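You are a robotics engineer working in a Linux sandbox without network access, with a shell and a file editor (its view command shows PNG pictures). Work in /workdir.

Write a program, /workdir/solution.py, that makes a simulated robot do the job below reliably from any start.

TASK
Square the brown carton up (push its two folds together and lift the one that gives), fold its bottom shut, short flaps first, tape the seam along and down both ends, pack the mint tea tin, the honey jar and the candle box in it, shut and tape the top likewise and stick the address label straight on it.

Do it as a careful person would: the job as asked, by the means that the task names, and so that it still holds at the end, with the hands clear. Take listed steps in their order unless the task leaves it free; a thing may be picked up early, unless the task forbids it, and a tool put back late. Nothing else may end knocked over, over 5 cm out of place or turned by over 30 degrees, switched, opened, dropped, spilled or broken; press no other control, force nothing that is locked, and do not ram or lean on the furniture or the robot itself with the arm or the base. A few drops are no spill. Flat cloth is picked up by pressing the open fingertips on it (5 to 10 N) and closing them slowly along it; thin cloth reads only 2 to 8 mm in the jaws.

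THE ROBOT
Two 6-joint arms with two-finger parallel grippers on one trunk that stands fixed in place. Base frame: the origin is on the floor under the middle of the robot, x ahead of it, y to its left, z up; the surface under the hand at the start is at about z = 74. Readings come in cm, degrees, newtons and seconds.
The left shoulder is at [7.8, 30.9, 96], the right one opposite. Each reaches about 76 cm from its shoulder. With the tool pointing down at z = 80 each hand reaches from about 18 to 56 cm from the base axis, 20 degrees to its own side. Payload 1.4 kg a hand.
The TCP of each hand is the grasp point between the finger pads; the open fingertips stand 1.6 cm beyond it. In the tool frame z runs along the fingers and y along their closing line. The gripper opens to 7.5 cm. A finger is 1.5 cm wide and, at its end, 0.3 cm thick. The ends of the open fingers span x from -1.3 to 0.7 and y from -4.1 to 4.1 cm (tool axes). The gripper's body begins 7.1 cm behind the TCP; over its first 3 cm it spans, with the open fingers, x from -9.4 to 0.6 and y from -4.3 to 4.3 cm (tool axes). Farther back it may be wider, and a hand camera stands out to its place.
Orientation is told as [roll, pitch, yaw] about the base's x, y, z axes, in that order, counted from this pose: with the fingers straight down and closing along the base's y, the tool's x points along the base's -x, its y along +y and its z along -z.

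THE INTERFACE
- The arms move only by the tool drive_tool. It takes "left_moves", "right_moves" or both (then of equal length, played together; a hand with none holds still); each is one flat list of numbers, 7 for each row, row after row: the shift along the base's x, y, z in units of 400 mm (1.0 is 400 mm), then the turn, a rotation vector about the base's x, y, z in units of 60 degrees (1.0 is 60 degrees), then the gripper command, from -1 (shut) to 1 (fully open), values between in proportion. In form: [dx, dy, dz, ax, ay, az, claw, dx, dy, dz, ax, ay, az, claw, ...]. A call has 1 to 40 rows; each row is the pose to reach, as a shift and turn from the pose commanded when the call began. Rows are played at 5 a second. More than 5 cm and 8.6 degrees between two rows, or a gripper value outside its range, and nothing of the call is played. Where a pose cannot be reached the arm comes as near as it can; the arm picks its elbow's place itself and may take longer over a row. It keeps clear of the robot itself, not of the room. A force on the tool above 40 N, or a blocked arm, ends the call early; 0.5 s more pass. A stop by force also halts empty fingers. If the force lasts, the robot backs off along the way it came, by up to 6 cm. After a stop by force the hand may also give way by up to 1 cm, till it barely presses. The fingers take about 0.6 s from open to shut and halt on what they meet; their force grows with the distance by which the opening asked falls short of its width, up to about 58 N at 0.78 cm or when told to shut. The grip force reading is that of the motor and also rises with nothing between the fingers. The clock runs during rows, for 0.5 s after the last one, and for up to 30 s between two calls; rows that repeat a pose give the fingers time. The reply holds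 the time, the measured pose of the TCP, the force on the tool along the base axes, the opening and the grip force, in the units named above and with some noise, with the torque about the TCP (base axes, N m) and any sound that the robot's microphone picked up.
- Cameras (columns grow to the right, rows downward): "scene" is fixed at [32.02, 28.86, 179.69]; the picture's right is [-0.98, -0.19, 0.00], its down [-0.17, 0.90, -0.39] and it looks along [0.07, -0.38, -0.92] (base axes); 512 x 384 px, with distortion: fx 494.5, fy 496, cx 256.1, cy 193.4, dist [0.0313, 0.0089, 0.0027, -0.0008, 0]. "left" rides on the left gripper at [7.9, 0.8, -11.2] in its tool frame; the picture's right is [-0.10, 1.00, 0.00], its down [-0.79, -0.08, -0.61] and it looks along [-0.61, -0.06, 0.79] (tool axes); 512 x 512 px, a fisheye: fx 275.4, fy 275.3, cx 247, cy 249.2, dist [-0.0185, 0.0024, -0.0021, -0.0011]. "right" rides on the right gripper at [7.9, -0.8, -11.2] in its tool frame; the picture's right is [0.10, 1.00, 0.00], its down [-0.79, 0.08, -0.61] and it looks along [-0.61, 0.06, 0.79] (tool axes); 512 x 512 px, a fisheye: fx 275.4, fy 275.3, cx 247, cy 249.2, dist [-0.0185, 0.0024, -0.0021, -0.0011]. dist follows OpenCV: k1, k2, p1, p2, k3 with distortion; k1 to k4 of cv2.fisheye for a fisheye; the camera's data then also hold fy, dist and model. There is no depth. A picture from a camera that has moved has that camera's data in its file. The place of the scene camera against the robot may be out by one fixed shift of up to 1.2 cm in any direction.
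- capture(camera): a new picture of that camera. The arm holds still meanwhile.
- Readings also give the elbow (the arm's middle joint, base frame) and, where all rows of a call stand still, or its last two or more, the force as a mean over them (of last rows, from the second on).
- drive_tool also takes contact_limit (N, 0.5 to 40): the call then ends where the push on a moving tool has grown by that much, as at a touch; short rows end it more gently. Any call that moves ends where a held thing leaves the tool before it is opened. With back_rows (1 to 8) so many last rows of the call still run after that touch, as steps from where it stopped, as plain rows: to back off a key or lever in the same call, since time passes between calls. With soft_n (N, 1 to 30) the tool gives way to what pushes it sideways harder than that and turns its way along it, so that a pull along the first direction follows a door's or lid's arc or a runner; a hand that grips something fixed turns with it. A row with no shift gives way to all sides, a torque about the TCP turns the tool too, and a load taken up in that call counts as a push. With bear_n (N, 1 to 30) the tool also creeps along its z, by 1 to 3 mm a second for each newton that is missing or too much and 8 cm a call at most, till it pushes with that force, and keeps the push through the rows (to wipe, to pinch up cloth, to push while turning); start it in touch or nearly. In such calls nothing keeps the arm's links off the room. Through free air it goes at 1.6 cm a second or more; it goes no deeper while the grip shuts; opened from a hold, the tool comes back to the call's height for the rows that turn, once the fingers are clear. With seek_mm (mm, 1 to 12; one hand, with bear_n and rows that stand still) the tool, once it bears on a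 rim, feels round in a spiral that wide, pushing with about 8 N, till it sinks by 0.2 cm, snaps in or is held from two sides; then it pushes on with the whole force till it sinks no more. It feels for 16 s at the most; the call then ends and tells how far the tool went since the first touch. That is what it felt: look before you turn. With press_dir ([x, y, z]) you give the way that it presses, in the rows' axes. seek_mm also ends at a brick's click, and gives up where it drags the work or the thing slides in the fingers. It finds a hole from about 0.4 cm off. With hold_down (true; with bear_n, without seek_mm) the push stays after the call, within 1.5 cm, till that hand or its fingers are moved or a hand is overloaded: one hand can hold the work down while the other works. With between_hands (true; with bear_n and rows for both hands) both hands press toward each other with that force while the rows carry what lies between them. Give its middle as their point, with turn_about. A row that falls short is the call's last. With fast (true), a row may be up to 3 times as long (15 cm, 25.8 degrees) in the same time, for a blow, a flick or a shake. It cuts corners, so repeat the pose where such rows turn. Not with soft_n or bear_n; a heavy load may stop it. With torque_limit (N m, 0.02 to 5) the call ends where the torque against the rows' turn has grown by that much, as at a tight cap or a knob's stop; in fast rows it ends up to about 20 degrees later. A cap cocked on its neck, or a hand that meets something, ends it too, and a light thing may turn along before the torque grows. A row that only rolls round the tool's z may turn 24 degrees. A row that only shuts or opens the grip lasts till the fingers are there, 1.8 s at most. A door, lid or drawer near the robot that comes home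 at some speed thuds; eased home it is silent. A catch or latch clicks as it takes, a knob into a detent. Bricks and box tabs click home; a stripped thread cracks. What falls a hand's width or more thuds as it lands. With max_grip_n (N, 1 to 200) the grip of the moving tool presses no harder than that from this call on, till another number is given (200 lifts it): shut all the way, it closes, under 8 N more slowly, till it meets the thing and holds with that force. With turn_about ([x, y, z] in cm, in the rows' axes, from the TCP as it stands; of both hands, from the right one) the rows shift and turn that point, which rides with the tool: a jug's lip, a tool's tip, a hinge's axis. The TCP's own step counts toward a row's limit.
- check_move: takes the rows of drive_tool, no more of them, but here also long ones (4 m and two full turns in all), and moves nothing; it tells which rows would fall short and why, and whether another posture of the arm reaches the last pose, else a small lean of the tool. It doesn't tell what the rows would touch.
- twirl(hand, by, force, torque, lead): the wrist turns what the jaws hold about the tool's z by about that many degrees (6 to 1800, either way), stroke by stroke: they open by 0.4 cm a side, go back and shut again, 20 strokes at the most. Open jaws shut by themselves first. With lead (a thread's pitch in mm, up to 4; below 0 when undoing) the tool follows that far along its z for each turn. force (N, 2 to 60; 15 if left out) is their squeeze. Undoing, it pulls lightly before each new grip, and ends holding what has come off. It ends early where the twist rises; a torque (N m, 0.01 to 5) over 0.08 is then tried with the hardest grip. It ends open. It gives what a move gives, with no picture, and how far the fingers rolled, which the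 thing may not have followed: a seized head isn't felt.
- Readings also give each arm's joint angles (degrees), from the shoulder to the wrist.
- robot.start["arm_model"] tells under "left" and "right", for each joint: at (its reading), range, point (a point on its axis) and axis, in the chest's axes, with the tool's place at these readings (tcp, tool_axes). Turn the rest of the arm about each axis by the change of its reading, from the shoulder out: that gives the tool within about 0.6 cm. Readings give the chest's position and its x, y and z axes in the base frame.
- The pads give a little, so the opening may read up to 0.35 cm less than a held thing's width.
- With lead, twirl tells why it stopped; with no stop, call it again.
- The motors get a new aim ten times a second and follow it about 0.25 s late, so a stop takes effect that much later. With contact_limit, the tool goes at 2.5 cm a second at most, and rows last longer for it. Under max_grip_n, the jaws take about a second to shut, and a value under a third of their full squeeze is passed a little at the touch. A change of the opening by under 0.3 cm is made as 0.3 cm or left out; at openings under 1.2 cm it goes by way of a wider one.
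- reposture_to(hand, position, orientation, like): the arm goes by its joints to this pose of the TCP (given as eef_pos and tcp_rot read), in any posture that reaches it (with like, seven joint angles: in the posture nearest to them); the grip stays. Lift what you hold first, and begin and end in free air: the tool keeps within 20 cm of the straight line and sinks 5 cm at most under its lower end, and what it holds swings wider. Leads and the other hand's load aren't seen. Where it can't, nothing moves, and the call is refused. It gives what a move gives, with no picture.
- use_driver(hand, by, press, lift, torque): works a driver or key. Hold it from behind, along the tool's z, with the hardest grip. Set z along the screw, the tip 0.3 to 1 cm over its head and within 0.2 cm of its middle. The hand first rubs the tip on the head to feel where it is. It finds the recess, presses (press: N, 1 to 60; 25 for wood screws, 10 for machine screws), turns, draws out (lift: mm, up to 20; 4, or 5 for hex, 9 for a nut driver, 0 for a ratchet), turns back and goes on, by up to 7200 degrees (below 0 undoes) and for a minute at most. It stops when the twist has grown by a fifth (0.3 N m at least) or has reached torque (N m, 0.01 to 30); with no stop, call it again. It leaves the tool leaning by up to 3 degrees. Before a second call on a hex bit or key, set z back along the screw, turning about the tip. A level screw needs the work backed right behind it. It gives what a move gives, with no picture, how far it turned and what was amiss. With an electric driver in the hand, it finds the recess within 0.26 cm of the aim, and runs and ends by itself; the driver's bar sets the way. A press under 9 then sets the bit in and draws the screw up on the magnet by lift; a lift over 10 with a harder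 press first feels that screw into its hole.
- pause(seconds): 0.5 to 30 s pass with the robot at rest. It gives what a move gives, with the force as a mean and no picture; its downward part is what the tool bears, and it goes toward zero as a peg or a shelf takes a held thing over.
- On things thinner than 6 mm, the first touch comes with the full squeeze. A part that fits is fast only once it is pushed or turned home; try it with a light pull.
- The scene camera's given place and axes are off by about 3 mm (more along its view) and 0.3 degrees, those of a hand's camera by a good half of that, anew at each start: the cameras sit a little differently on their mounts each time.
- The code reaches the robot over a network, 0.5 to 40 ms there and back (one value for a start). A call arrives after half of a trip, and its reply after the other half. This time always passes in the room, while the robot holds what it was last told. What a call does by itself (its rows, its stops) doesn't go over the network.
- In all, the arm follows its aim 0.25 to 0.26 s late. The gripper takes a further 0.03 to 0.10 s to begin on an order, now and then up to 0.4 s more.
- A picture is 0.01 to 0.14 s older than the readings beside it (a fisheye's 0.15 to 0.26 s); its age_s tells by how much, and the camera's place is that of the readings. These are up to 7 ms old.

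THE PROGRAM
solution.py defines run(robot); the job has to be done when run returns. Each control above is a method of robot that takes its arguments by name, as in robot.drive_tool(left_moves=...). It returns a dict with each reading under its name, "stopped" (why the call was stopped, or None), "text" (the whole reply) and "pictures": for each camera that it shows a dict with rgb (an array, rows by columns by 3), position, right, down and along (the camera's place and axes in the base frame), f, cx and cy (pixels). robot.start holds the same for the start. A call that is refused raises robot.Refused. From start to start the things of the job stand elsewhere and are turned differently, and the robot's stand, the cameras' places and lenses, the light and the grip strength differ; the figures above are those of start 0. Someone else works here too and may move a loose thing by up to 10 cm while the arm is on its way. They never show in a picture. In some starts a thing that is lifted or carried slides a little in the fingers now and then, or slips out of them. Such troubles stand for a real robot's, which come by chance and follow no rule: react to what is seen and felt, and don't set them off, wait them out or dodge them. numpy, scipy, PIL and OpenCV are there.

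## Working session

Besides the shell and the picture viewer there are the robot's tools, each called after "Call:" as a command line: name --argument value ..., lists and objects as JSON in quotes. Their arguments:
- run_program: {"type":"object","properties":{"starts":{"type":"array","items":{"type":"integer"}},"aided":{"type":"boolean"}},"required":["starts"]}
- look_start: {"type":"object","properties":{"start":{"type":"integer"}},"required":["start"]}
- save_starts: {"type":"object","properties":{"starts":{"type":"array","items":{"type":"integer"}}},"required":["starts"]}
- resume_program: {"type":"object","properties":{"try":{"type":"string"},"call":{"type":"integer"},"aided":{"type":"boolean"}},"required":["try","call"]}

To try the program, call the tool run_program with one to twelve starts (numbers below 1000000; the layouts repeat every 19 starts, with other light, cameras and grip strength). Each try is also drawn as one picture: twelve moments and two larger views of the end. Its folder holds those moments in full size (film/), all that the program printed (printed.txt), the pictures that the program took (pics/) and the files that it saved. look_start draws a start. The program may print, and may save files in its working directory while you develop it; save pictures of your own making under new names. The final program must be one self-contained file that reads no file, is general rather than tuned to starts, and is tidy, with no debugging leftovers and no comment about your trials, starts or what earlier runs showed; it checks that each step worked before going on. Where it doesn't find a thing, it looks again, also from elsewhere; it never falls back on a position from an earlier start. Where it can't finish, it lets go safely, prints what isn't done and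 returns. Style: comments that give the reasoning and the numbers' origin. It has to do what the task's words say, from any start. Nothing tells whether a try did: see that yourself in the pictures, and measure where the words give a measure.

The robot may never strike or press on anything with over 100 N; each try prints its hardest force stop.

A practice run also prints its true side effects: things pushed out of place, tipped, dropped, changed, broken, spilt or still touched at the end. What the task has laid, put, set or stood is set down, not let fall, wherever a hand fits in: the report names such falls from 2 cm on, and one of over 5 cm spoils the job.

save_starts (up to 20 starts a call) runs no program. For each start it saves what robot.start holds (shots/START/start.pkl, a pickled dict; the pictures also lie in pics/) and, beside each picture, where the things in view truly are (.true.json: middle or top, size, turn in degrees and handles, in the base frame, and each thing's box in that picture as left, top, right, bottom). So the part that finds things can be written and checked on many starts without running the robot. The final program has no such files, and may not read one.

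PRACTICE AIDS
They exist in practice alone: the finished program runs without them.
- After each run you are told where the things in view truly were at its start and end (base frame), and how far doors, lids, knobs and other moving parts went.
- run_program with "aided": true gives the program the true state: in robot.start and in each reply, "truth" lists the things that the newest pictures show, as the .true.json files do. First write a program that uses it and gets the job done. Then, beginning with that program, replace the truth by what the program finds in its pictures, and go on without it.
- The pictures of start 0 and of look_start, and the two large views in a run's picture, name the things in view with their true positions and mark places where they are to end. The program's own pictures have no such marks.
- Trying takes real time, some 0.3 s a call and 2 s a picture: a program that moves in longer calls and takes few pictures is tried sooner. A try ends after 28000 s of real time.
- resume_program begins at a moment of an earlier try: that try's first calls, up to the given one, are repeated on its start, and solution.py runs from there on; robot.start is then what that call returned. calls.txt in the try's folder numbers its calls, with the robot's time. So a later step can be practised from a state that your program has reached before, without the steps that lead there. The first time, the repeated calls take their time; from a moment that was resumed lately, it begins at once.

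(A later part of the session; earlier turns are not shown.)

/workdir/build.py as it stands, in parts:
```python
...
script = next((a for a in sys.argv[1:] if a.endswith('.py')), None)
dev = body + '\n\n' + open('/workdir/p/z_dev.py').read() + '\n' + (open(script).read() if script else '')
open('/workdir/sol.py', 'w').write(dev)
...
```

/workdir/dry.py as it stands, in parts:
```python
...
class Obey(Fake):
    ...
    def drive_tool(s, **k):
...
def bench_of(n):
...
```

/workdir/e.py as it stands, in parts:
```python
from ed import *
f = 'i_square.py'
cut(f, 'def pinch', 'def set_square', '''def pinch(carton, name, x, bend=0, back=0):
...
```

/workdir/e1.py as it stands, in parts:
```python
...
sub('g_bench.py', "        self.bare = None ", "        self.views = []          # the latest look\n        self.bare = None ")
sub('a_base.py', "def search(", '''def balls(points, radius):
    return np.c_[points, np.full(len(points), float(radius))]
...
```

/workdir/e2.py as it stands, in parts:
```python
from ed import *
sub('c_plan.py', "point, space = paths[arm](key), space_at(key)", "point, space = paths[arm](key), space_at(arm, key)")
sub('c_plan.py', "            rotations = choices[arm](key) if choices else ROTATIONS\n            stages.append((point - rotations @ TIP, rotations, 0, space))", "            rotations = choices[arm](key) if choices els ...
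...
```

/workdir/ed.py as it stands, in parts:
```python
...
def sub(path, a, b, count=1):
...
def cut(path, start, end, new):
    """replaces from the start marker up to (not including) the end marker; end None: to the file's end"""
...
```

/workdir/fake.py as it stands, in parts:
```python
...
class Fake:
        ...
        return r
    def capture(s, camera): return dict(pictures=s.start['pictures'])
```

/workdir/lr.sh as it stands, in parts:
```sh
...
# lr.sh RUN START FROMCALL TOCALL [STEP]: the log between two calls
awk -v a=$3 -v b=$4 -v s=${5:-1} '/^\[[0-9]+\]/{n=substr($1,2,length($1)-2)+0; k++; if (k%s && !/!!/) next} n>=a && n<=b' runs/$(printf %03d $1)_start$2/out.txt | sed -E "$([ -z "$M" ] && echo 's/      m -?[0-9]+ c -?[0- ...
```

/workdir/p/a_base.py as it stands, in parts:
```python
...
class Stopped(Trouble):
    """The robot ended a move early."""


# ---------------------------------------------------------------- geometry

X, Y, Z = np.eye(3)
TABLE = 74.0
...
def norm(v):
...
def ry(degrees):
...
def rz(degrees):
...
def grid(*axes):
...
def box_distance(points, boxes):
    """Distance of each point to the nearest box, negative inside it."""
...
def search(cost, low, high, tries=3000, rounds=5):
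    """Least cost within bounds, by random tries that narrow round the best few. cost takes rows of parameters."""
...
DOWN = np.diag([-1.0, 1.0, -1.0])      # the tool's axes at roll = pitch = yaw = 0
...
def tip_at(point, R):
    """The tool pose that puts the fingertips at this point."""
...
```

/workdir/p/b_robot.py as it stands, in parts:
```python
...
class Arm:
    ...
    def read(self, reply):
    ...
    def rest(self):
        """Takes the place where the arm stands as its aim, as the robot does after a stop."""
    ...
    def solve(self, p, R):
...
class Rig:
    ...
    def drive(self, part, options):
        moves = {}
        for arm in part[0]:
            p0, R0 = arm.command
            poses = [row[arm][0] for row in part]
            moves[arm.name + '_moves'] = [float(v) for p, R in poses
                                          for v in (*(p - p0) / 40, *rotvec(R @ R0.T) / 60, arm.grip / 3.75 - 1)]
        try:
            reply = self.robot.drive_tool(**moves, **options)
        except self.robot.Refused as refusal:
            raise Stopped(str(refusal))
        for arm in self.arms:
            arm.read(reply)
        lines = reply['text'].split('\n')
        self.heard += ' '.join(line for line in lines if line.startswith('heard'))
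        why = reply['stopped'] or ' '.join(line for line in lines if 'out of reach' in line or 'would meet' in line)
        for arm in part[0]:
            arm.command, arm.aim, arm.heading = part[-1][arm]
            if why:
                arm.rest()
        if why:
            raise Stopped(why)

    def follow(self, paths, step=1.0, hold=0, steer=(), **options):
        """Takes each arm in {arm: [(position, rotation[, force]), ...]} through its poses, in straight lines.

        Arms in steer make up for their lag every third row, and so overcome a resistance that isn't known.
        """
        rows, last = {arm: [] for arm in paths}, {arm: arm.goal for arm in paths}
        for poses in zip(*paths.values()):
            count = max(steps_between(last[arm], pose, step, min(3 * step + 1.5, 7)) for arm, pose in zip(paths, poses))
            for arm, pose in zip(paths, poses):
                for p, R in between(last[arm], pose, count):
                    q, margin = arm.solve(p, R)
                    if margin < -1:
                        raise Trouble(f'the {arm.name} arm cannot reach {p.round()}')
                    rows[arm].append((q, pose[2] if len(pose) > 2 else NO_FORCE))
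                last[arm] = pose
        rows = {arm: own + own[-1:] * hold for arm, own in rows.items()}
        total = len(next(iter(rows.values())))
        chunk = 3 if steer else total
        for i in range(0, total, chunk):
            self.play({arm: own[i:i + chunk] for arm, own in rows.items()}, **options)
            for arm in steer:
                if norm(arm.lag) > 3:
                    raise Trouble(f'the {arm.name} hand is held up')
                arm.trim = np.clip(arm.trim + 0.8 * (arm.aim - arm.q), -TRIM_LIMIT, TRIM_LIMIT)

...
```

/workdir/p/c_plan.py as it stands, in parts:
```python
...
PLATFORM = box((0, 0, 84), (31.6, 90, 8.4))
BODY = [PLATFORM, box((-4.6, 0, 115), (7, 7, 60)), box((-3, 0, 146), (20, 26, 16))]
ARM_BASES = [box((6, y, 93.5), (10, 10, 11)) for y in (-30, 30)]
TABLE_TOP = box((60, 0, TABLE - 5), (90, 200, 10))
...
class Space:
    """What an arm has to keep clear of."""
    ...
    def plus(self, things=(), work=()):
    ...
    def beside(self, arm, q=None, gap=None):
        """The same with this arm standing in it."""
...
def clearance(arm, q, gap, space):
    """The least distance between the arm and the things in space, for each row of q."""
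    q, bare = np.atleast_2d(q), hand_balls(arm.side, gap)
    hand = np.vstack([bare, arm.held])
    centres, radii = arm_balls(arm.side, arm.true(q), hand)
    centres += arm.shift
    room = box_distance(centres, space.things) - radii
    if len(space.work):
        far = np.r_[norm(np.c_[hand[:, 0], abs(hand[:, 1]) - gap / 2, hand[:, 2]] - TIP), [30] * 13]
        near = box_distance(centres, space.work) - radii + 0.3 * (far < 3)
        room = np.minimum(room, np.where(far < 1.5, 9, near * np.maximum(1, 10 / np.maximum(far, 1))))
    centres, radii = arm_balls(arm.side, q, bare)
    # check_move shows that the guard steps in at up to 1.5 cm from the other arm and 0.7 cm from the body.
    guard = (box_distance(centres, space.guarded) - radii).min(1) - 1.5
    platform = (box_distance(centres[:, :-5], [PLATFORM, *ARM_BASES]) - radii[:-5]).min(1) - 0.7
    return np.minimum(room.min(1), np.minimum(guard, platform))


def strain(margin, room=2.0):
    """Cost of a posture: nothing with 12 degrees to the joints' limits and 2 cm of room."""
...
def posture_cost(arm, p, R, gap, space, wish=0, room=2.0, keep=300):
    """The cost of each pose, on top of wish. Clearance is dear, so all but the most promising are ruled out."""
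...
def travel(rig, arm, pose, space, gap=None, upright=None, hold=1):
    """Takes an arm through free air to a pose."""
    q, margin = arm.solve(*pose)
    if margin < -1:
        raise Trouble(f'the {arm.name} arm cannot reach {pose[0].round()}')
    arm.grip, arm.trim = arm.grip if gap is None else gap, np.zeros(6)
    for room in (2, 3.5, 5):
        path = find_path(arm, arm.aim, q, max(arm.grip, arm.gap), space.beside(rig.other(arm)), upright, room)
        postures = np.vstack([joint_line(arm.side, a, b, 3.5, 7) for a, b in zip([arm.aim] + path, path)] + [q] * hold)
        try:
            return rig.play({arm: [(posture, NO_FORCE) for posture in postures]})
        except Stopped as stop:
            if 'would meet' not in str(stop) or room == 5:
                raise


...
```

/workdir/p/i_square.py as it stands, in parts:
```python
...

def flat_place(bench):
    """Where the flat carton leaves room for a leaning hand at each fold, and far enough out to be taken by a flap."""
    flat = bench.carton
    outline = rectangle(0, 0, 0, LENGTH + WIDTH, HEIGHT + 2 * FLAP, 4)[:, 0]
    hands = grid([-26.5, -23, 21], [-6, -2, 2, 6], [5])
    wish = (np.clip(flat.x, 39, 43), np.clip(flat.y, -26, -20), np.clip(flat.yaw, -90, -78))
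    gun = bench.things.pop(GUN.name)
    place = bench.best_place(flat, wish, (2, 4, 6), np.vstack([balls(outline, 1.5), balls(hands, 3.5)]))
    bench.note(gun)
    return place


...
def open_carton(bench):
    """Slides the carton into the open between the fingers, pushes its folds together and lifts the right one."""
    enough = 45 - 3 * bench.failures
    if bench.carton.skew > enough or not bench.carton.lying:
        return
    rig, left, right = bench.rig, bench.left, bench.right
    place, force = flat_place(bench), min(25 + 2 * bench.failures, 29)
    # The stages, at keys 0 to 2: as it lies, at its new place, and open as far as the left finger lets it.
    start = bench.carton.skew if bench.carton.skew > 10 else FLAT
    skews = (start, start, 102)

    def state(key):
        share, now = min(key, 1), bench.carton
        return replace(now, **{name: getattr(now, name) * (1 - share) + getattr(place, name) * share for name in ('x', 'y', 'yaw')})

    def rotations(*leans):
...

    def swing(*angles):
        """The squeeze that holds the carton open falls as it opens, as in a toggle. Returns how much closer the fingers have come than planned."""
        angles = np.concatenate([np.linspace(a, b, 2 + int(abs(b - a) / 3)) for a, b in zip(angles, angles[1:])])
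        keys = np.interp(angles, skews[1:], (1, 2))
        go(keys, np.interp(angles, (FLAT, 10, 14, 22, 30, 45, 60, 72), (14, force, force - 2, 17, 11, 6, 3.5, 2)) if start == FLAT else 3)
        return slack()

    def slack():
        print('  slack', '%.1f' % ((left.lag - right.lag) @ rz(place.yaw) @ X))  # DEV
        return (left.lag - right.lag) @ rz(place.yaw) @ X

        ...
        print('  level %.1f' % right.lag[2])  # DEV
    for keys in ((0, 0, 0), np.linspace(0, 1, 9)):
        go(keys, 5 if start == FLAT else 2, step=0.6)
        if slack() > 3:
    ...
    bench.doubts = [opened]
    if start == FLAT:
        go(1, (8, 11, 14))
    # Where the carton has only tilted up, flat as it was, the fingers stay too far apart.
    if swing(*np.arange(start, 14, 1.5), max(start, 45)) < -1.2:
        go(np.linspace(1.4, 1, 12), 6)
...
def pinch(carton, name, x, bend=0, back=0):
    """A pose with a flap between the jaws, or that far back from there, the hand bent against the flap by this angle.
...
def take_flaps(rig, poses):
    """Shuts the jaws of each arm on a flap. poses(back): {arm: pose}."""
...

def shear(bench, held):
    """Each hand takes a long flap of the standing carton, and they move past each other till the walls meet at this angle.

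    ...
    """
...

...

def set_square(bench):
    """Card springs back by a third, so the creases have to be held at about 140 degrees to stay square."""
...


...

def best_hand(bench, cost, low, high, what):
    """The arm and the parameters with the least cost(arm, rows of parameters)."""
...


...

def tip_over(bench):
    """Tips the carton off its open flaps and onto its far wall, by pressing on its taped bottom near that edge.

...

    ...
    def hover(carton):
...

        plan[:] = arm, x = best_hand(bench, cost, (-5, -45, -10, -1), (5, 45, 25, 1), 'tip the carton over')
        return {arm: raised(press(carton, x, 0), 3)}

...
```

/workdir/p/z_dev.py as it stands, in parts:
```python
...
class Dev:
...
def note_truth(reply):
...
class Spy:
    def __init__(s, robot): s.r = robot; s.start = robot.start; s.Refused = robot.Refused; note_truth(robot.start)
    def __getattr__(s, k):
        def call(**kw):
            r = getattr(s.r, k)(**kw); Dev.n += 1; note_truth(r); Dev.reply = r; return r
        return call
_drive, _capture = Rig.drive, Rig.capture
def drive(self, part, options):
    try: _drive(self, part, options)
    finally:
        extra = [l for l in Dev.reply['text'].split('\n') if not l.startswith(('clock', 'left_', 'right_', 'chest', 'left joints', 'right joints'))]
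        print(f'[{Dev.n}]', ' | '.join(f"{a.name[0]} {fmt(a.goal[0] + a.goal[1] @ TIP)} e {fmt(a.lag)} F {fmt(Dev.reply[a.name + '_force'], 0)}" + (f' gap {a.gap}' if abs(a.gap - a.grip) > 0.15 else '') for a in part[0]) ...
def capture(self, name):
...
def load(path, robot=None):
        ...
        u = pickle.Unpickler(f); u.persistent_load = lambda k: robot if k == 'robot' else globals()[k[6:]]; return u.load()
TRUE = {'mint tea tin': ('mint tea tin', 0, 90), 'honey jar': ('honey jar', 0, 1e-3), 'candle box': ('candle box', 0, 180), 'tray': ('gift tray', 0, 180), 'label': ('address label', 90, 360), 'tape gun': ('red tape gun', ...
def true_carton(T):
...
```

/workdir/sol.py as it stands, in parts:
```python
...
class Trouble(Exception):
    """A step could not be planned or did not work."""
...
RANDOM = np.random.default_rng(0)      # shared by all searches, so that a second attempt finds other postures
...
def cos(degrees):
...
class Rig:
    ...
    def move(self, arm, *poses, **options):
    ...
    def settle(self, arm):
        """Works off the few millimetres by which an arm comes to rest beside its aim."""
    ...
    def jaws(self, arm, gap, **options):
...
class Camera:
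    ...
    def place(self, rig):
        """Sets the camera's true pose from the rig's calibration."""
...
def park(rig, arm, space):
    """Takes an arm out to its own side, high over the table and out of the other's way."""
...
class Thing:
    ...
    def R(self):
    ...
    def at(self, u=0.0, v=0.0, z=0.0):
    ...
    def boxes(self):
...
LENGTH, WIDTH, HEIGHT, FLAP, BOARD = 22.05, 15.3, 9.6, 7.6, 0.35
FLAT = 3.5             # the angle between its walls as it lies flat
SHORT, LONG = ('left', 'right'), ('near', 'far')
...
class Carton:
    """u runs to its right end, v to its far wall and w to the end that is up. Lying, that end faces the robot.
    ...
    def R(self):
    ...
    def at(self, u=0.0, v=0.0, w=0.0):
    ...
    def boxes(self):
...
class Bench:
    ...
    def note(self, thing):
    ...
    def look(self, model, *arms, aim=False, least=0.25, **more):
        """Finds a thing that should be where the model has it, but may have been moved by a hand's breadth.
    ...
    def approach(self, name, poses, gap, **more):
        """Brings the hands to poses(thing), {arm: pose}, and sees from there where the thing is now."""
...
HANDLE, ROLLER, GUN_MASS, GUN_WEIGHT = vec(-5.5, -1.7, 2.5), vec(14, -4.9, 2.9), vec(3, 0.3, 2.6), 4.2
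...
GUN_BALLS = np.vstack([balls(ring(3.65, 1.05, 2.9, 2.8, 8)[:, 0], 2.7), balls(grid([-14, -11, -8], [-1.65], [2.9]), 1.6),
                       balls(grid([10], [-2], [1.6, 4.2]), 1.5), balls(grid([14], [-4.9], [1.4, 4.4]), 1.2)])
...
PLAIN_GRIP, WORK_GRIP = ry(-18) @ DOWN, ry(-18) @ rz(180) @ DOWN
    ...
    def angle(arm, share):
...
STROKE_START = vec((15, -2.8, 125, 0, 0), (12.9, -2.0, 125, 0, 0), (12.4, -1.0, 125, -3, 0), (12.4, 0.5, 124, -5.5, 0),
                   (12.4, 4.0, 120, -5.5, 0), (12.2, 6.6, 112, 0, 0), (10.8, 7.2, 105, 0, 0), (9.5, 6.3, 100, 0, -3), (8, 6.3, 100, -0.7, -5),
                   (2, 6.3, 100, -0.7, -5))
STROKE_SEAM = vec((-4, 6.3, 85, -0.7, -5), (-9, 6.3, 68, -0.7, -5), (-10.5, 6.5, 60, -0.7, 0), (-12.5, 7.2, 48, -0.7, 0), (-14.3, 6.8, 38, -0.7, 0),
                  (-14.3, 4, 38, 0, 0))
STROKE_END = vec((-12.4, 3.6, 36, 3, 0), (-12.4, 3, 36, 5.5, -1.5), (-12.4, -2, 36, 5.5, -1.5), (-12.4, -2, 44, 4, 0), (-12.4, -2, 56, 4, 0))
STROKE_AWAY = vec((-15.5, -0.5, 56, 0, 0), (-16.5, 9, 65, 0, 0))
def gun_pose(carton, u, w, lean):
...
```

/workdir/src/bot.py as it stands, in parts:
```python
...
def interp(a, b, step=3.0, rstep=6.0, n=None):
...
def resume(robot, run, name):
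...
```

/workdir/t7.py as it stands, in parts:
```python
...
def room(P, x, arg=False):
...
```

```bash
cd /workdir && python3 - <<'E'
from ed import *
sub('a_base.py', '''    """The robot ended a move early."""
''', '''    """The robot ended a move early."""


class Unreachable(Stopped):
    """The robot says that a move would fall short, so it has not been begun."""
''')
cut('b_robot.py', "        try:\n            reply = self.robot.drive_tool", "    def follow(", '''        try:
            # A row that falls short would leave the commanded pose unknown, so the robot is asked first.
            answer = self.robot.check_move(**moves)['text']
            if 'fall short' in answer:
                raise Unreachable(answer)
            reply = self.robot.drive_tool(**moves, **options)
        except self.robot.Refused as refusal:
            raise Stopped(str(refusal))
        for arm in self.arms:
            arm.read(reply)
        lines = reply['text'].split('\\n')
        self.heard = ' '.join(line for line in lines if line.startswith('heard'))
        why = reply['stopped'] or ' '.join(line for line in lines if 'out of reach' in line)
        for arm in part[0]:
            arm.command, arm.aim, arm.heading = part[-1][arm]
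            if why:
                arm.rest()
        if why:
            raise Stopped(why)

''')
sub('c_plan.py', '''        except Stopped as stop:
            if 'would meet' not in str(stop) or room == 5:
                raise''', '''        except Unreachable:
            if room == 5:
                raise''')
sub('c_plan.py', '''    platform = (box_distance(centres[:, :-5], [PLATFORM, *ARM_BASES]) - radii[:-5]).min(1) - 0.7
    return np.minimum(room.min(1), np.minimum(guard, platform))''', '''    body = (box_distance(centres[:, :-5], BODY + ARM_BASES) - radii[:-5]).min(1) - 0.7
    return np.minimum(room.min(1), np.minimum(guard, body))''')
sub('z_dev.py', '''    try: _drive(self, part, options)
    finally:
''', '''    try: _drive(self, part, options)
    except Unreachable as e: Dev.reply = dict(Dev.last, text='', stopped='UNREACHABLE ' + re.sub(r'(, \\d+)+|; another.*', '', str(e))); raise
    finally:
''')
sub('z_dev.py', "r = getattr(s.r, k)(**kw); Dev.n += 1; note_truth(r); Dev.reply = r; return r", "r = getattr(s.r, k)(**kw); Dev.n += 1\n            if k != 'check_move': note_truth(r); Dev.reply = r\n            if k == 'drive_tool': Dev.last = r\n            return r")
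sub('z_dev.py', "def __init__(s, robot): s.r = robot;", "def __init__(s, robot): Dev.last = robot.start; s.r = robot;")
sub('z_dev.py', "TRUE = {", '''def resume(robot, pattern):
    import glob
    def off(f):
        b = load(f, robot)[0]; return sum(norm(a.reading[0] - robot.start[a.name + '_eef_pos']) for a in b.rig.arms)
    f = min(glob.glob('/workdir/runs/' + pattern), key=off); print('RESUME', f, off(f)); bench, Dev.n, Dev.truth = load(f, robot); Dev.start = int(re.search(r'start(\\d+)', f)[1])
    return bench
TRUE = {''')
sub('fake.py', "    def capture(s, camera)", "    def check_move(s, **k): return {'text': ''}\n    def capture(s, camera)")
E
python3 build.py s1.py; cat > q3.py <<'E'
from dry import *
import sys
for n in range(19):
    b=load(f'cal/bench{n}.pkl'); print(n, b.left.shift, b.right.shift, end=' | ' if n%4!=3 else '\n')
print()
b=bench_of(0); L,R=b.left,b.right
for a in (L,R): a.offsets=np.zeros(6); a.shift=np.zeros(3)
R.held=np.c_[(GUN_BALLS[:, :3] - HANDLE) @ WORK_GRIP, GUN_BALLS[:, 3]]
def both(c):
    sp=Space(BODY+[TABLE_TOP]); tot=0
    for u,w,lean,_,_ in (STROKE_START[0], STROKE_START[4], STROKE_SEAM[4], STROKE_END[2], STROKE_END[4], STROKE_AWAY[0]):
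        q,m=R.solve(*gun_pose(c,u,w,lean)); tot+=min(99,strain(m)+9*max(0,2.5-clearance(R,q,2.2,Space(BODY))[0])**2)
    sp=sp.plus(work=c.boxes())
    for u,w,lean,_,_ in [STROKE_START[-1], *STROKE_SEAM[[0, 1, 3, 4]], *STROKE_END[[2, 4]]]: sp=sp.beside(R,R.solve(*gun_pose(c,u,w,lean))[0],2.2)
    u, way, lean, turn = grid((-7, -4, -1, 2,5), range(-110, 30, 15), range(20, 76, 9), range(0, 360, 30)).T
    p,Rm=tip_at(c.at(0,5.3,5.15)+u[:,None]*c.R[:,0], c.R @ rz(way) @ ry(-lean) @ rz(turn) @ DOWN)
    cost=posture_cost(L,p,Rm,0,sp,(u/8)**2+(lean/40)**2,room=3,keep=500)
    return '%2.0f/%-3.0f'%(min(tot,99),min(cost.min(),99))
for under,ys in ((0,(-18,-22,-26)),(90,(-10,-14,-18,-22))):
  for yaw in (-50,-60,-70,-80):
    print(under,yaw,' | '.join(' '.join(both(Carton(x,y,yaw,under=under,near=90,far=90,left=90,right=90)) for x in (34,37,40,43)) for y in ys),flush=True)
E
time python3 q3.py
```

```text
0 [1.4 0.3 0.7] [-0.1  0.4  0.5] | 1 [ 0.9 -0.2  0. ] [1.4 0.3 0.2] | 2 [-0.9  0.2  0.9] [ 0.9 -0.5  0.1] | 3 [ 0.6 -0.4  0.2] [ 0.1 -0.8  0.5]
4 [-0.6 -0.1  0.2] [ 0.8 -0.3  0.7] | 5 [-1.2  1.6 -0.1] [-0.5  0.2  0.7] | 6 [-0.   0.2  0.4] [-0.2  0.4  0.5] | 7 [ 0.2 -0.4  0.2] [ 1.  -0.5 -0. ]
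8 [-2.   0.1  0.4] [-0.7 -0.2  0. ] | 9 [0.9 0.3 0.7] [ 0.8 -0.4  0.1] | 10 [-0.6  0.7  0.7] [0.6 0.  0.9] | 11 [1.1 1.3 0.2] [1.  0.8 0.4]
12 [-0.8  0.1 -0. ] [ 0.3  0.4 -0.5] | 13 [2.1 0.3 0.4] [ 0.5 -0.2 -0.1] | 14 [0.5 0.3 0.6] [-1.1  0.4  0.4] | 15 [ 1.2 -0.6  0.7] [ 0.1 -0.5  0.3]
16 [ 1.2 -0.3  0.2] [-0.2 -0.   0.3] | 17 [0.  0.8 1.1] [0.7 0.6 0.8] | 18 [0.4 0.2 0.2] [ 3.4 -0.1 -1.1] | 
0 -50 99/2   61/3    0/9    0/17  | 99/2   62/3    0/4   99/7   | 99/3   99/4   99/4   99/4  
0 -60 63/81   0/99   0/99   0/99  | 51/33   0/40   0/99   0/99  | 33/7    0/17   0/19   0/23 
0 -70  0/99   0/99   0/99   0/99  |  0/99   0/99   0/99   0/99  |  0/99   0/99   0/99   0/99 
0 -80  1/99   0/99   0/99   0/99  |  0/99   0/99   0/99   0/99  |  0/99   0/99   0/99   0/99 
90 -50 99/26  99/63  99/53  54/99  | 99/2   99/10  99/31  55/56  | 99/4   99/8   99/5   56/17  | 99/2   99/2   99/3   56/4  
90 -60 99/99  99/99  99/99   5/99  | 99/99  99/99  99/99   5/99  | 99/49  99/94  99/99   5/99  | 99/17  99/31  99/25   5/93 
90 -70 99/99  99/99  12/99   0/99  | 99/99  99/99  13/99   0/99  | 99/99  99/99  13/99   0/99  | 99/99  99/99  13/99   0/99 
90 -80 99/99  10/99   0/99   0/99  | 99/99  10/99   0/99   0/99  | 99/99  10/99   0/99   0/99  | 99/99  10/99   0/99   0/99 
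real	0m38.325s
user	0m37.542s
sys	0m0.233s
```

```bash
cd /workdir && for d in runs/094_start*; do echo $d $(grep -a -c "MARK tape2" $d/out.txt); done | tr '\n' ' '; echo; awk '/MARK top/{f=1} /MARK tape2/{f=0} f' runs/094_start12/out.txt | grep -a "roller\|TAPE\|heard\|^\[.*\] r" | sed -E 's/[lrfB][bt]=-?[0-9]+ //g; s/th=[0-9]+//; s/      m -?[0-9]+ c -?[0-9.]+//g' | cut -c1-170 | sed -n '8,24p'; grep -a TAPE runs/094_start12/out.txt
```

```text
runs/094_start0 1 runs/094_start12 1 runs/094_start15 0 runs/094_start18 0 runs/094_start4 0 runs/094_start5 0 runs/094_start7 0 runs/094_start9 0 
[719] r 34.8 -63.0 80.9 e 0.2 -0.1 0.4 F 0 -0 -6 gap 2.17 |  45.6 -13.2 79.0 y-76 t90
[725] r 46.6 -42.2 90.2 e 0.3 0.5 0.1 F -4 2 -2 gap 2.17 |  45.6 -13.2 79.0 y-76 t90
[726] r 46.6 -42.2 90.2 e 0.2 0.2 -0.2 F -1 1 -4 gap 2.17 |  45.6 -13.2 79.0 y-76 t90
[727] r 46.6 -42.2 90.2 e 0.2 -0.1 -0.1 F 0 -0 -2 gap 2.17 |  45.6 -13.2 79.0 y-76 t90
[728] r 46.6 -42.2 90.2 e -0.0 0.0 -0.2 F 1 -1 -3 gap 2.17 |  45.6 -13.2 79.0 y-76 t90
[729] r 42.2 -22.5 103.7 e 0.1 -0.2 -0.3 F 2 -2 2 gap 2.17 |  45.6 -13.2 79.0 y-76 t90 !! None heard: rip, snap, rip, rip, rip
  roller 1.6 0.4 6.2 want [  2.    6.3 100.   -0.7  -5. ] heard: rip, snap, rip, rip, rip
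[732] r 34.5 12.7 100.2 e 0.6 0.2 -0.7 F 0 -8 -6 gap 2.17 |  45.6 -13.2 79.0 y-76 t90 !! None heard: rip, rip
[733] r 34.5 12.7 97.4 e 0.6 -0.5 -0.4 F -1 0 -2 gap 2.17 |  45.6 -13.2 79.0 y-76 t90
  roller -14.5 0.1 3.0 want [-14.3   4.   38.    0.    0. ] heard: rip, snap, rip, rip, ripheard: rip, rip
[734] r 36.0 5.9 95.5 e 0.9 -3.0 -0.5 F 0 7 -5 gap 2.17 |  45.8 -18.9 79.0 y-84 t90
  roller -7.9 -0.7 -1.0 want [-12.4  -1.3  56.    4.    0. ] 
[735] r 35.7 7.1 106.8 e 0.9 -0.4 -0.4 F -0 -0 -7 gap 2.17 |  45.8 -18.9 79.0 y-84 t90 !! None heard: snap
  roller -16.9 0.9 8.4 want [-16.5   9.   65.    0.    0. ] heard: snap
[736] r 39.3 -59.5 86.2 e -0.1 -0.2 -0.6 F -4 6 -6 gap 2.17 |  45.8 -18.9 79.0 y-84 t90
[737] r 34.8 -63.0 78.9 e -0.3 -0.2 -0.5 F -2 6 -4 gap 2.17 |  45.8 -18.9 79.0 y-84 t90
[738] r 34.8 -63.0 78.9 e -0.1 -0.1 0.0 F -2 6 -3 gap 2.17 |  45.8 -18.9 79.0 y-84 t90
  TAPE right end 29 38 38 37 37 35 35 35 35 32 18 5 1 0 0 0 [0.  0.9 0. ]
  TAPE seam 1 0 11 32 31 31 30 30 29 29 29 28 29 15 15 15 15 15 17 25 22 [0.7 1.  1. ]
  TAPE left end 0 -1 0 31 51 54 55 54 54 54 46 11 0 -1 -1 0 [1.  0.  0.1]
  TAPE right end 27 0 0 0 0 0 0 0 0 0 0 0 0 0 0 0 [0.  0.  0.1]
  TAPE seam 0 0 13 24 25 26 27 28 32 31 30 33 36 33 27 23 28 26 27 24 19 [0.7 1.  1. ]
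  TAPE left end 0 0 0 1 1 1 2 11 29 32 31 31 33 34 31 18 [1. 0. 1.]
```

```bash
cd /workdir && cat > q3.py <<'E'
from dry import *
import sys
b=bench_of(0); L,R=b.left,b.right
for a in (L,R): a.offsets=np.zeros(6); a.shift=np.zeros(3)
R.held=np.c_[(GUN_BALLS[:, :3] - HANDLE) @ WORK_GRIP, GUN_BALLS[:, 3]]
END=[(-11,6.3,38),(-13,5,37),(-12.4,-1,36),(-12.4,-1,54)]
C=grid((-10,-7,-4,0,4,8),(4,6.5), range(-120, 31, 15), range(0, 76, 12), range(0, 360, 30))
def both(c,P):
    sp=Space(BODY+[TABLE_TOP]); tot=0
    for u,w,lean in [(14,-2.5,125),(12.4,5,120)]+END:
        q,m=R.solve(*gun_pose(c,u,w,lean)); tot+=min(99,strain(m)+9*max(0,2.5-clearance(R,q,2.2,Space(BODY))[0])**2)
    sp=sp.plus(work=c.boxes())
    for u,w,lean in P: sp=sp.beside(R,R.solve(*gun_pose(c,u,w,lean))[0],2.2)
    u,v,way,lean,turn=C.T
    p,Rm=tip_at(c.at(0,0,5.15)+u[:,None]*c.R[:,0]+v[:,None]*c.R[:,1], c.R @ rz(way) @ ry(-lean) @ rz(turn) @ DOWN)
    q,m=L.solve(p,Rm); ok=np.flatnonzero(m>3); ok=RANDOM.permutation(ok)[:900]
    cl=clearance(L,q[ok],0,sp); k=ok[cl.argmax()]
    return '%2.0f/%4.1f'%(min(tot,99),cl.max()), C[k]
for yaw in (-65,-72,-80,-88):
    print(yaw,' | '.join(' '.join(both(Carton(x,y,yaw,under=90,near=90,far=90,left=90,right=90),END)[0] for x in (37,40,43)) for y in (-8,-12,-16,-22)),flush=True)
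print(both(Carton(40,-12,-74,under=90,near=90,far=90,left=90,right=90),END))
E
time python3 q3.py
```

```text
-65 72/-2.2 29/-1.6  0/-1.4 | 76/ 0.8 31/ 0.4  0/ 0.4 | 80/ 2.8 32/ 2.3  0/ 1.3 | 85/ 3.2 34/ 3.2  0/ 2.7
-72 53/-5.3  0/-4.0  0/-4.0 | 56/-3.0  1/-2.9  0/-3.4 | 59/-0.3  1/-0.7  0/-2.0 | 63/ 1.4  1/ 0.6  0/ 0.0
-80  4/-3.8  0/-3.5  0/-3.5 |  4/-3.8  0/-3.7  0/-3.5 |  4/-3.8  0/-4.0  0/-4.4 |  4/-2.4  0/-2.9  0/-3.4
-88 99/-3.4 99/-4.0 99/-3.8 | 99/-3.9  3/-4.6  3/-4.4 |  1/-3.6  0/-3.8  0/-4.4 |  0/-4.4  0/-4.3  0/-4.9
(' 0/-3.6', array([-10.,   4.,  15.,  36.,  30.]))
real	0m20.256s
user	0m19.101s
sys	0m0.411s
```

```bash
cd /workdir && cat > q3.py <<'E'
from dry import *
import sys
b=bench_of(0); L,R=b.left,b.right
for a in (L,R): a.offsets=np.zeros(6); a.shift=np.zeros(3)
END=[(-11,6.3,38),(-13,5,37),(-12.4,-1,36),(-12.4,-1,54)]
TOP=[(2,6.3,95),(-4,6.3,70)]
C=grid((-9,-6,-3,0,4),(5.3,), range(-120, 31, 15), range(12, 76, 12), range(0, 360, 30))
def both(c,P):
    sp=Space(BODY+[TABLE_TOP]); tot=0
    for u,w,lean in [(14,-2.5,125),(12.4,5,120)]+END:
        q,m=R.solve(*gun_pose(c,u,w,lean)); tot+=min(99,strain(m)+9*max(0,2-clearance(R,q,2.2,Space(BODY))[0])**2)
    if tot>30: return '  --  '
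    sp=sp.plus(work=c.boxes())
    for u,w,lean in P: sp=sp.beside(R,R.solve(*gun_pose(c,u,w,lean))[0],2.2)
    u,v,way,lean,turn=C.T
    p,Rm=tip_at(c.at(0,0,5.15)+u[:,None]*c.R[:,0]+v[:,None]*c.R[:,1], c.R @ rz(way) @ ry(-lean) @ rz(turn) @ DOWN)
    q,m=L.solve(p,Rm); ok=np.flatnonzero(m>3); ok=RANDOM.permutation(ok)[:500]
    cl=clearance(L,q[ok],0,sp); k=ok[cl.argmax()]
    return '%2.0f/%-3.0f'%(min(tot,99),cl.max()*10)
for g in (18,30,42):
  sol.WORK_GRIP = ry(-g) @ rz(180) @ DOWN; R.held=np.c_[(GUN_BALLS[:, :3] - HANDLE) @ sol.WORK_GRIP, GUN_BALLS[:, 3]]
  for under,P,ys,yaws in ((0,TOP+END,(-17,-21,-25),(-46,-53,-60)),(90,END,(-10,-14,-18),(-52,-60,-68))):
    for yaw in yaws:
      print(g,under,yaw,' | '.join(' '.join(both(Carton(x,y,yaw,under=under,near=90,far=90,left=90,right=90),P) for x in (33,36,39,42)) for y in ys),flush=True)
E
time python3 q3.py
```

```text
18 0 -46   --     --    0/29   0/28  |   --     --    0/26    --   |   --     --     --     --  
18 0 -53   --     --    0/24   0/18  |   --   20/24   0/25   0/24  |   --   21/28   0/25    --  
18 0 -60   --    0/18   0/22   0/16  |   --    0/24   0/24   0/22  |   --    0/24   0/24   0/22 
18 90 -52   --     --     --     --   |   --     --     --     --   |   --     --     --     --  
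18 90 -60   --     --     --    4/12  |   --     --     --    5/22  |   --     --     --    5/24 
18 90 -68   --     --   19/-24  0/-26 |   --     --   21/-3   0/-8  |   --     --   22/11   0/-2 
30 0 -46   --     --     --     --   |   --     --     --     --   |   --     --     --     --  
30 0 -53   --     --    0/24    --   |   --     --     --     --   |   --     --     --     --  
30 0 -60   --    0/14   0/5    0/-8  |   --    0/19   0/9    3/7   |   --    4/24    --     --  
30 90 -52   --     --    4/15   3/14  |   --     --    4/22   4/24  |   --     --    5/24   6/24 
30 90 -60   --   19/-15  3/-28  1/-29 | 16/13   4/5    3/-3   1/-9  |   --    4/19   4/15   2/7  
30 90 -68   --     --    4/-52  0/-43 |   --     --    2/-43  0/-45 |  4/-8   4/-19  3/-23  0/-30
42 0 -46   --     --     --     --   |   --     --     --     --   |   --     --     --     --  
42 0 -53   --     --     --     --   |   --     --     --     --   |   --     --     --     --  
42 0 -60   --     --     --     --   |   --     --     --     --   |   --     --     --     --  
42 90 -52   --   21/0    6/-13   --   |   --    2/17   2/8     --   |   --   16/24    --     --  
42 90 -60   --     --     --    0/-52 |   --     --    7/-33  0/-37 |  1/8    0/-1   0/-14   --  
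42 90 -68   --     --     --     --   |   --     --     --    3/-57 |   --    4/-43  0/-52  0/-54
real	0m22.329s
user	0m21.421s
sys	0m0.280s
```

```bash
cd /workdir && python3 - <<'E'
s=open('q3.py').read()
s=s[:s.index('for g in (18,30,42)')]+'''for g in (22,26,30):
  sol.WORK_GRIP = ry(-g) @ rz(180) @ DOWN; R.held=np.c_[(GUN_BALLS[:, :3] - HANDLE) @ sol.WORK_GRIP, GUN_BALLS[:, 3]]
  for under,P,ys,yaws in ((0,TOP+END,(-15,-19,-23),(-52,-56,-60,-64)),(90,TOP+END,(-12,-15,-18),(-50,-54,-58,-62))):
    for yaw in yaws:
      print(g,under,yaw,' | '.join(' '.join(both(Carton(x,y,yaw,under=under,near=90,far=90,left=90,right=90),P) for x in (35,37,39,41)) for y in ys),flush=True)
'''
open('q3.py','w').write(s)
E
time python3 q3.py
```

```text
22 0 -52   --   16/24   0/24   0/24  |   --    5/27   0/24   0/24  |   --    2/28   2/28    --  
22 0 -56   --    0/22   0/17   0/16  |   --    0/24   0/24   0/21  | 16/27   0/24   0/24   0/22 
22 0 -60  2/17   0/10   0/9    0/10  |  2/24   0/21   0/21   0/12  |  0/24   0/24   0/24   0/21 
22 0 -64  0/7    0/-1   0/-11  0/-10 |  0/17   0/10   0/10   0/7   |  0/24   0/16   0/18   0/16 
22 90 -50   --     --     --     --   |   --     --     --     --   |   --     --     --     --  
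22 90 -54   --     --     --     --   |   --     --     --     --   |   --     --     --     --  
22 90 -58   --     --     --   24/20  |   --     --     --   25/21  |   --     --     --   26/24 
22 90 -62 30/6   30/3   29/-1  12/-0  |   --     --     --   13/11  |   --     --     --   13/16 
26 0 -52   --   17/25   0/24   0/24  |   --   13/28   0/24    --   |   --     --     --     --  
26 0 -56   --    0/17   0/11   0/14  |   --    0/24   0/24   0/24  | 26/27   0/24   2/24    --  
26 0 -60  0/17   0/9    0/6    0/1   |  0/18   0/16   0/15   0/14  |  0/18   0/20   0/20   0/16 
26 0 -64  0/-5   0/-5   0/-15  0/-22 |  0/15   0/7    0/1    0/-8  |  0/20   0/15   0/7    0/6  
26 90 -50   --     --   15/23  15/24  |   --     --   16/28  16/28  |   --     --   17/28  17/25 
26 90 -54   --   17/22  14/15  14/23  |   --   18/22  15/24  15/16  |   --   18/28  16/27  16/24 
26 90 -58 20/14  14/10  14/6   13/7   | 21/24  15/22  15/18  14/17  | 22/24  16/24  16/24  15/20 
26 90 -62 13/-6  13/-15 13/-15  7/-10 | 14/12  14/5   14/3    8/-3  | 15/20  15/17  15/15   8/12 
30 0 -52   --   13/24   0/23   2/22  |   --    9/23    --     --   |   --     --     --     --  
30 0 -56 28/22   0/15   0/8    0/6   | 27/24   0/17   0/19   4/15  | 26/27    --     --     --  
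30 0 -60  0/12   0/2    0/-5   0/-13 |  0/24   0/16   0/5    0/3   |  0/24   0/17   1/18    --  
30 0 -64  0/-10  0/-21  0/-24  0/-28 |  0/6    0/-4   0/-13  0/-15 |  0/18   0/7    0/3    0/-2 
30 90 -50   --     --    4/24   4/24  |   --     --    5/27   5/21  |   --     --    5/27   8/27 
30 90 -54   --    5/19   4/15   4/12  |   --    5/24   4/24   4/17  |   --    6/27   5/24   5/24 
30 90 -58  3/-0   3/-1   3/-10  3/-6  |  7/18   4/15   4/12   4/9   |  8/23   4/24   4/16   4/15 
30 90 -62 14/-12  3/-20  3/-26  2/-26 |  4/0    4/-3   3/-8   2/-11 |  4/17   4/8    4/5    3/4  
real	0m59.338s
user	0m57.289s
sys	0m0.476s
```

```bash
cd /workdir && cp -r p p_bak102 && python3 - <<'E'
from ed import *
# ---- opening: a dwell at full squeeze
cut('i_square.py', "    def swing(*angles):", "    def slack():", '''    def swing(*angles):
        """The squeeze that holds the carton open falls as it opens, as in a toggle. Returns how much closer the fingers have come than planned."""
        angles = np.concatenate([np.linspace(a, b, 2 + int(abs(b - a) / 3)) for a, b in zip(angles, angles[1:])])
        keys = np.interp(angles, skews[1:], (1, 2))
        go(keys, np.interp(angles, (10, 14, 22, 30, 45, 60, 72), (force, force - 3, 17, 11, 6, 3.5, 2)) if start == FLAT else 3)
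        return slack()

''')
sub('i_square.py', '''        go(1, (8, 11, 14))
''', '''        # The right fold is raised a little, so that it is free to give while the squeeze grows.
        go(np.interp((FLAT, FLAT, 5, 7.5, 10), skews[1:], (1, 2)), (8, 11, 14, 14, 14))
        for push in np.linspace(17, force, 5):
            go(np.interp([10], skews[1:], (1, 2)), push, hold=2)
''')
sub('i_square.py', "swing(*np.arange(start, 14, 1.5), max(start, 45))", "swing(max(start, 10), max(start, 45))")
sub('i_square.py', "min(25 + 2 * bench.failures, 29)", "min(27 + 2 * bench.failures, 31)")
# ---- two-hand pinch, general
cut('i_square.py', "def shear(bench, held):", "def set_square(bench):", '''class FlapGrips:
    """Each hand holds one of two opposite flaps. What they do is told as changes to the carton's fields."""

    def __init__(self, bench, names, farthest, last):
        """Takes the flaps so that the hands can go on to the change farthest, and let go after the change last."""
        self.bench, self.rig, self.last, self.plans = bench, bench.rig, last, {}
        self.names = dict(zip(self.rig.arms, names if names == SHORT else names[::-1]))
        carton = bench.approach('carton', lambda carton: self.plan(carton, replace(carton, **farthest)), gap=4.5, skew=4)
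        take_flaps(self.rig, lambda back: self.poses(carton, back))

    def pose(self, arm, carton, x, back):
        """x[4]: how far the hand leans outward at least, which keeps the two apart while the carton is still narrow."""
        name = self.names[arm]
        return pinch(carton, name, x, np.minimum(-x[..., 4] - getattr(carton, name), 0), back)

    def poses(self, carton, back=0):
        return {arm: self.pose(arm, carton, x, back) for arm, x in self.plans.items()}

    def plan(self, carton, farthest):
        self.plans.clear()
        for arm in self.rig.arms * 2:
            other, reach = self.rig.other(arm), 7 if self.names[arm] in LONG else 4

            def cost(x):
                total = norm(x[:, [0, 1, 4]] / (3, 20, 8)) ** 2 + 3 * (3.5 - x[:, 3])
                for now, back in ((carton, 0), (carton, 6), (farthest, 0), (replace(carton, **self.last), 6)):
                    loose = [now.boxes()[4 + (SHORT + LONG).index(name)] for name in SHORT + LONG if name not in self.names.values()]
                    space = self.bench.space('carton').plus(work=loose)
                    if other in self.plans:
                        space = space.beside(other, other.solve(*self.pose(other, now, self.plans[other], back))[0], 4.5)
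                    total = posture_cost(arm, *self.pose(arm, now, x, back), 4.5, space, total, 1.5, 200)
                return total

            self.plans[arm], least = search(cost, (-reach, -55, -1, 2.2, 0), (reach, 55, 1, 3.5, 20), 800, 3)
            cost(self.plans[arm][None]); print('  hand pair', arm.name, self.plans[arm], '%.0f' % least)  # DEV
        return self.poses(carton, 6)

    def go(self, change, **options):
        """The flaps swing round their hinges, so the way is taken in steps of a few degrees."""
        carton = self.bench.carton
        count = 1 + int(max(abs(to - getattr(carton, name)) for name, to in change.items()) / 6)
        for share in np.arange(1, count + 1) / count:
            self.bench.note(replace(carton, **{name: getattr(carton, name) * (1 - share) + to * share for name, to in change.items()}))
            self.way = self.way + [self.poses(self.bench.carton)] if share > 1 / count else [self.poses(self.bench.carton)]
        self.rig.follow({arm: [poses[arm] for poses in self.way] for arm in self.plans}, **options)

    def let_go(self):
        """Waits until the creases have set, and eases the flaps back to where they will stay."""
        self.rig.robot.pause(seconds=7)
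        for arm in self.rig.arms:
            arm.trim = np.zeros(6)
        self.go(self.last)
        for arm in self.rig.arms:
            arm.grip = 3.5
        self.go(self.last, hold=3)
        self.rig.follow({arm: [pose] for arm, pose in self.poses(self.bench.carton, 6).items()}, step=1.5)


def shear(bench, held):
    """Each hand takes a long flap of the standing carton, and they move past each other till the walls meet at this angle.

    The flaps are bent outward meanwhile, which clears the way for the short ones.
    """
    bench.doubts = [bench.carton]
    grips = FlapGrips(bench, LONG, dict(skew=held, near=-55, far=-55), dict(skew=90, near=-20, far=-20))
    grips.go(dict(near=-20, far=-20))
    grips.go(dict(skew=held), hold=6, steer=bench.rig.arms)
    grips.go(dict(near=-55, far=-55), hold=3)
    grips.go(dict(near=-5, far=-5))
    grips.let_go()
    return bench.look(bench.carton, *bench.rig.arms, aim=True, skew=14)


''')
sub('i_square.py', '''        count = 1 + int(max(abs(to - getattr(carton, name)) for name, to in change.items()) / 6)
        for share in np.arange(1, count + 1) / count:
            self.bench.note(replace(carton, **{name: getattr(carton, name) * (1 - share) + to * share for name, to in change.items()}))
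            self.way = self.way + [self.poses(self.bench.carton)] if share > 1 / count else [self.poses(self.bench.carton)]
        self.rig.follow({arm: [poses[arm] for poses in self.way] for arm in self.plans}, **options)
''', '''        count = 1 + int(max(abs(to - getattr(carton, name)) for name, to in change.items()) / 6)
        way = [self.poses(part_way(carton, change, share)) for share in np.arange(1, count + 1) / count]
        self.rig.follow({arm: [poses[arm] for poses in way] for arm in self.plans}, **options)
        self.bench.note(replace(carton, **change))
''')
sub('i_square.py', "    bench.doubts = [bench.carton]\n    grips", "    grips")
sub('i_square.py', "def flat_place(bench):", '''def part_way(carton, change, share):
    """The carton when this share of a change to its fields is made."""
    return replace(carton, **{name: getattr(carton, name) * (1 - share) + to * share for name, to in change.items()})


def flat_place(bench):''')
sub('i_square.py', '''        share, now = min(key, 1), bench.carton
        return replace(now, **{name: getattr(now, name) * (1 - share) + getattr(place, name) * share for name in ('x', 'y', 'yaw')})
''', '''        return part_way(bench.carton, dict(x=place.x, y=place.y, yaw=place.yaw), min(key, 1))
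''')
# ---- carrying by the far flap
cut('i_square.py', "def best_hand(", "def tip_over(bench):", '''def best_hand(arms, cost, low, high, what):
    """The arm and the parameters with the least cost(arm, rows of parameters)."""
    plans = {arm: search(lambda x: cost(arm, x), low, high, 700, 4) for arm in arms}
    arm = min(plans, key=lambda arm: plans[arm][1])
    cost(arm, plans[arm][0][None]); print('  hand', what, arm.name, plans[arm][0], *['%.0f' % plan[1] for plan in plans.values()])  # DEV
    if plans[arm][1] > 150:
        raise Trouble(f'no hand can {what}')
    return arm, plans[arm][0]


def carry(bench, place, arms):
    """Takes the carton by its far long flap, the upper one as it lies, and stands it at this place with that end up.

    The hand keeps its hold; returns a function that lets go.
    """
    rig, plan = bench.rig, []

    def state(carton, x, share):
        """x[4] and x[5]: the flap's bend as the carton lies and as it stands, which spares the wrist its extremes."""
        bent = replace(carton, far=-x[..., 4]) if carton.lying else carton
        return part_way(bent, dict(x=place.x, y=place.y, yaw=place.yaw, lying=0, far=x[..., 5] if carton.lying else carton.far), share)

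    def pose(carton, x, share, back=0):
        if share:
            return pinch(state(carton, x, share), 'far', x, 0, back)
        return pinch(carton, 'far', x, state(carton, x, 0).far - carton.far, back)

    def hover(carton):
        def cost(arm, x):
            space = bench.space('carton').beside(rig.other(arm))
            # Held beside its centre of mass, the carton would turn in the jaws.
            total = norm((x[:, [0, 1, 4, 5]] - (WIDTH / 2 * cos(carton.skew), 0, 0, 0)) / (2, 25, 14, 6)) ** 2 + 2 * (3.5 - x[:, 3])
            for share, up, back in (0, 0, 0), (0, 0, 6), (1, 0, 0), (1, 0, 6), (0.25, 4, 0), (0.5, 4, 0), (0.75, 4, 0), (1, 4, 0):
                p, R = pose(carton, x, share, back)
                work = () if up else state(carton, x[0], share).boxes()[:7]
                total = posture_cost(arm, p + up * carton.lying * Z, R, 4, space.plus(work=work), total, 1.5)
            return total

        plan[:] = arm, x = best_hand(arms, cost, (-6, -50, -1, 2.4, 5, 0), (7, 50, 1, 3.5, 48, 15), 'take the carton by its flap')
        return {arm: pose(carton, x, 0, 6)}

    def let_go():
        rig.jaws(arm, 3)
        rig.move(arm, pose(carton, x, 1, 6), step=1.5)

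    for arm in rig.arms:
        park(rig, arm, bench.space())
    carton = bench.approach('carton', hover, gap=6)
    arm, x = plan
    take_flaps(rig, lambda back: {arm: pose(carton, x, 0, back)})
    bench.doubts = [carton]
    way = [pose(carton, x, share) for share in np.linspace(0.01, 1, 10)]
    rig.move(arm, *[(p + Z * min(4, 2 + i) * carton.lying, R) for i, (p, R) in enumerate(way)], step=1.5)
    rig.settle(arm)
    rig.move(arm, way[-1], step=0.6, hold=2)
    bench.note(replace(state(carton, x, 1), far=0 if carton.lying else carton.far))
    return let_go


def stand_up(bench, place):
    now = bench.carton
    if now.lying or norm((now.x - place.x, now.y - place.y)) > 3.5 or abs(now.yaw - place.yaw) > 7:
        carry(bench, place, bench.rig.arms)()
        if bench.look(bench.carton, *bench.rig.arms, aim=True, skew=8).lying:
            raise Trouble('the carton does not stand')


''')
sub('i_square.py', "best_hand(bench, cost, (-5, -45", "best_hand(rig.arms, cost, (-5, -45")
E
grep -n "doubts" p/*.py | cut -c1-170
```

```text
p/g_bench.py:9:        self.doubts = []         # how else the carton may stand, while a step is under way
p/g_bench.py:65:        doubts, others = [guess for guess in self.doubts if guess.name == model.name], self.others(model.name)
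p/g_bench.py:67:            space = self.space(model.name).plus(boxes_of([model, *doubts]))
p/g_bench.py:72:            fits += [locate(self.views, guess, 12, turn, others, skew=min(guess.skew / 4, 12)) for guess in doubts]
p/g_bench.py:78:                self.doubts = [] if doubts else self.doubts
p/g_bench.py:85:        hoped, self.doubts = self.doubts[0], [self.carton]
p/h_gun.py:60:        park(rig, arm, bench.space().plus(boxes_of(bench.doubts)))
p/i_square.py:94:    bench.doubts = [opened]
p/i_square.py:115:    bench.doubts = [opened.slid(-far)]
p/i_square.py:280:    bench.doubts = [carton]
p/i_square.py:335:    bench.doubts = [Carton(*carton.at(0, 8, 0)[:2], carton.yaw, under=90, lying=1)]
p/n_run.py:45:            if bench.doubts:
```

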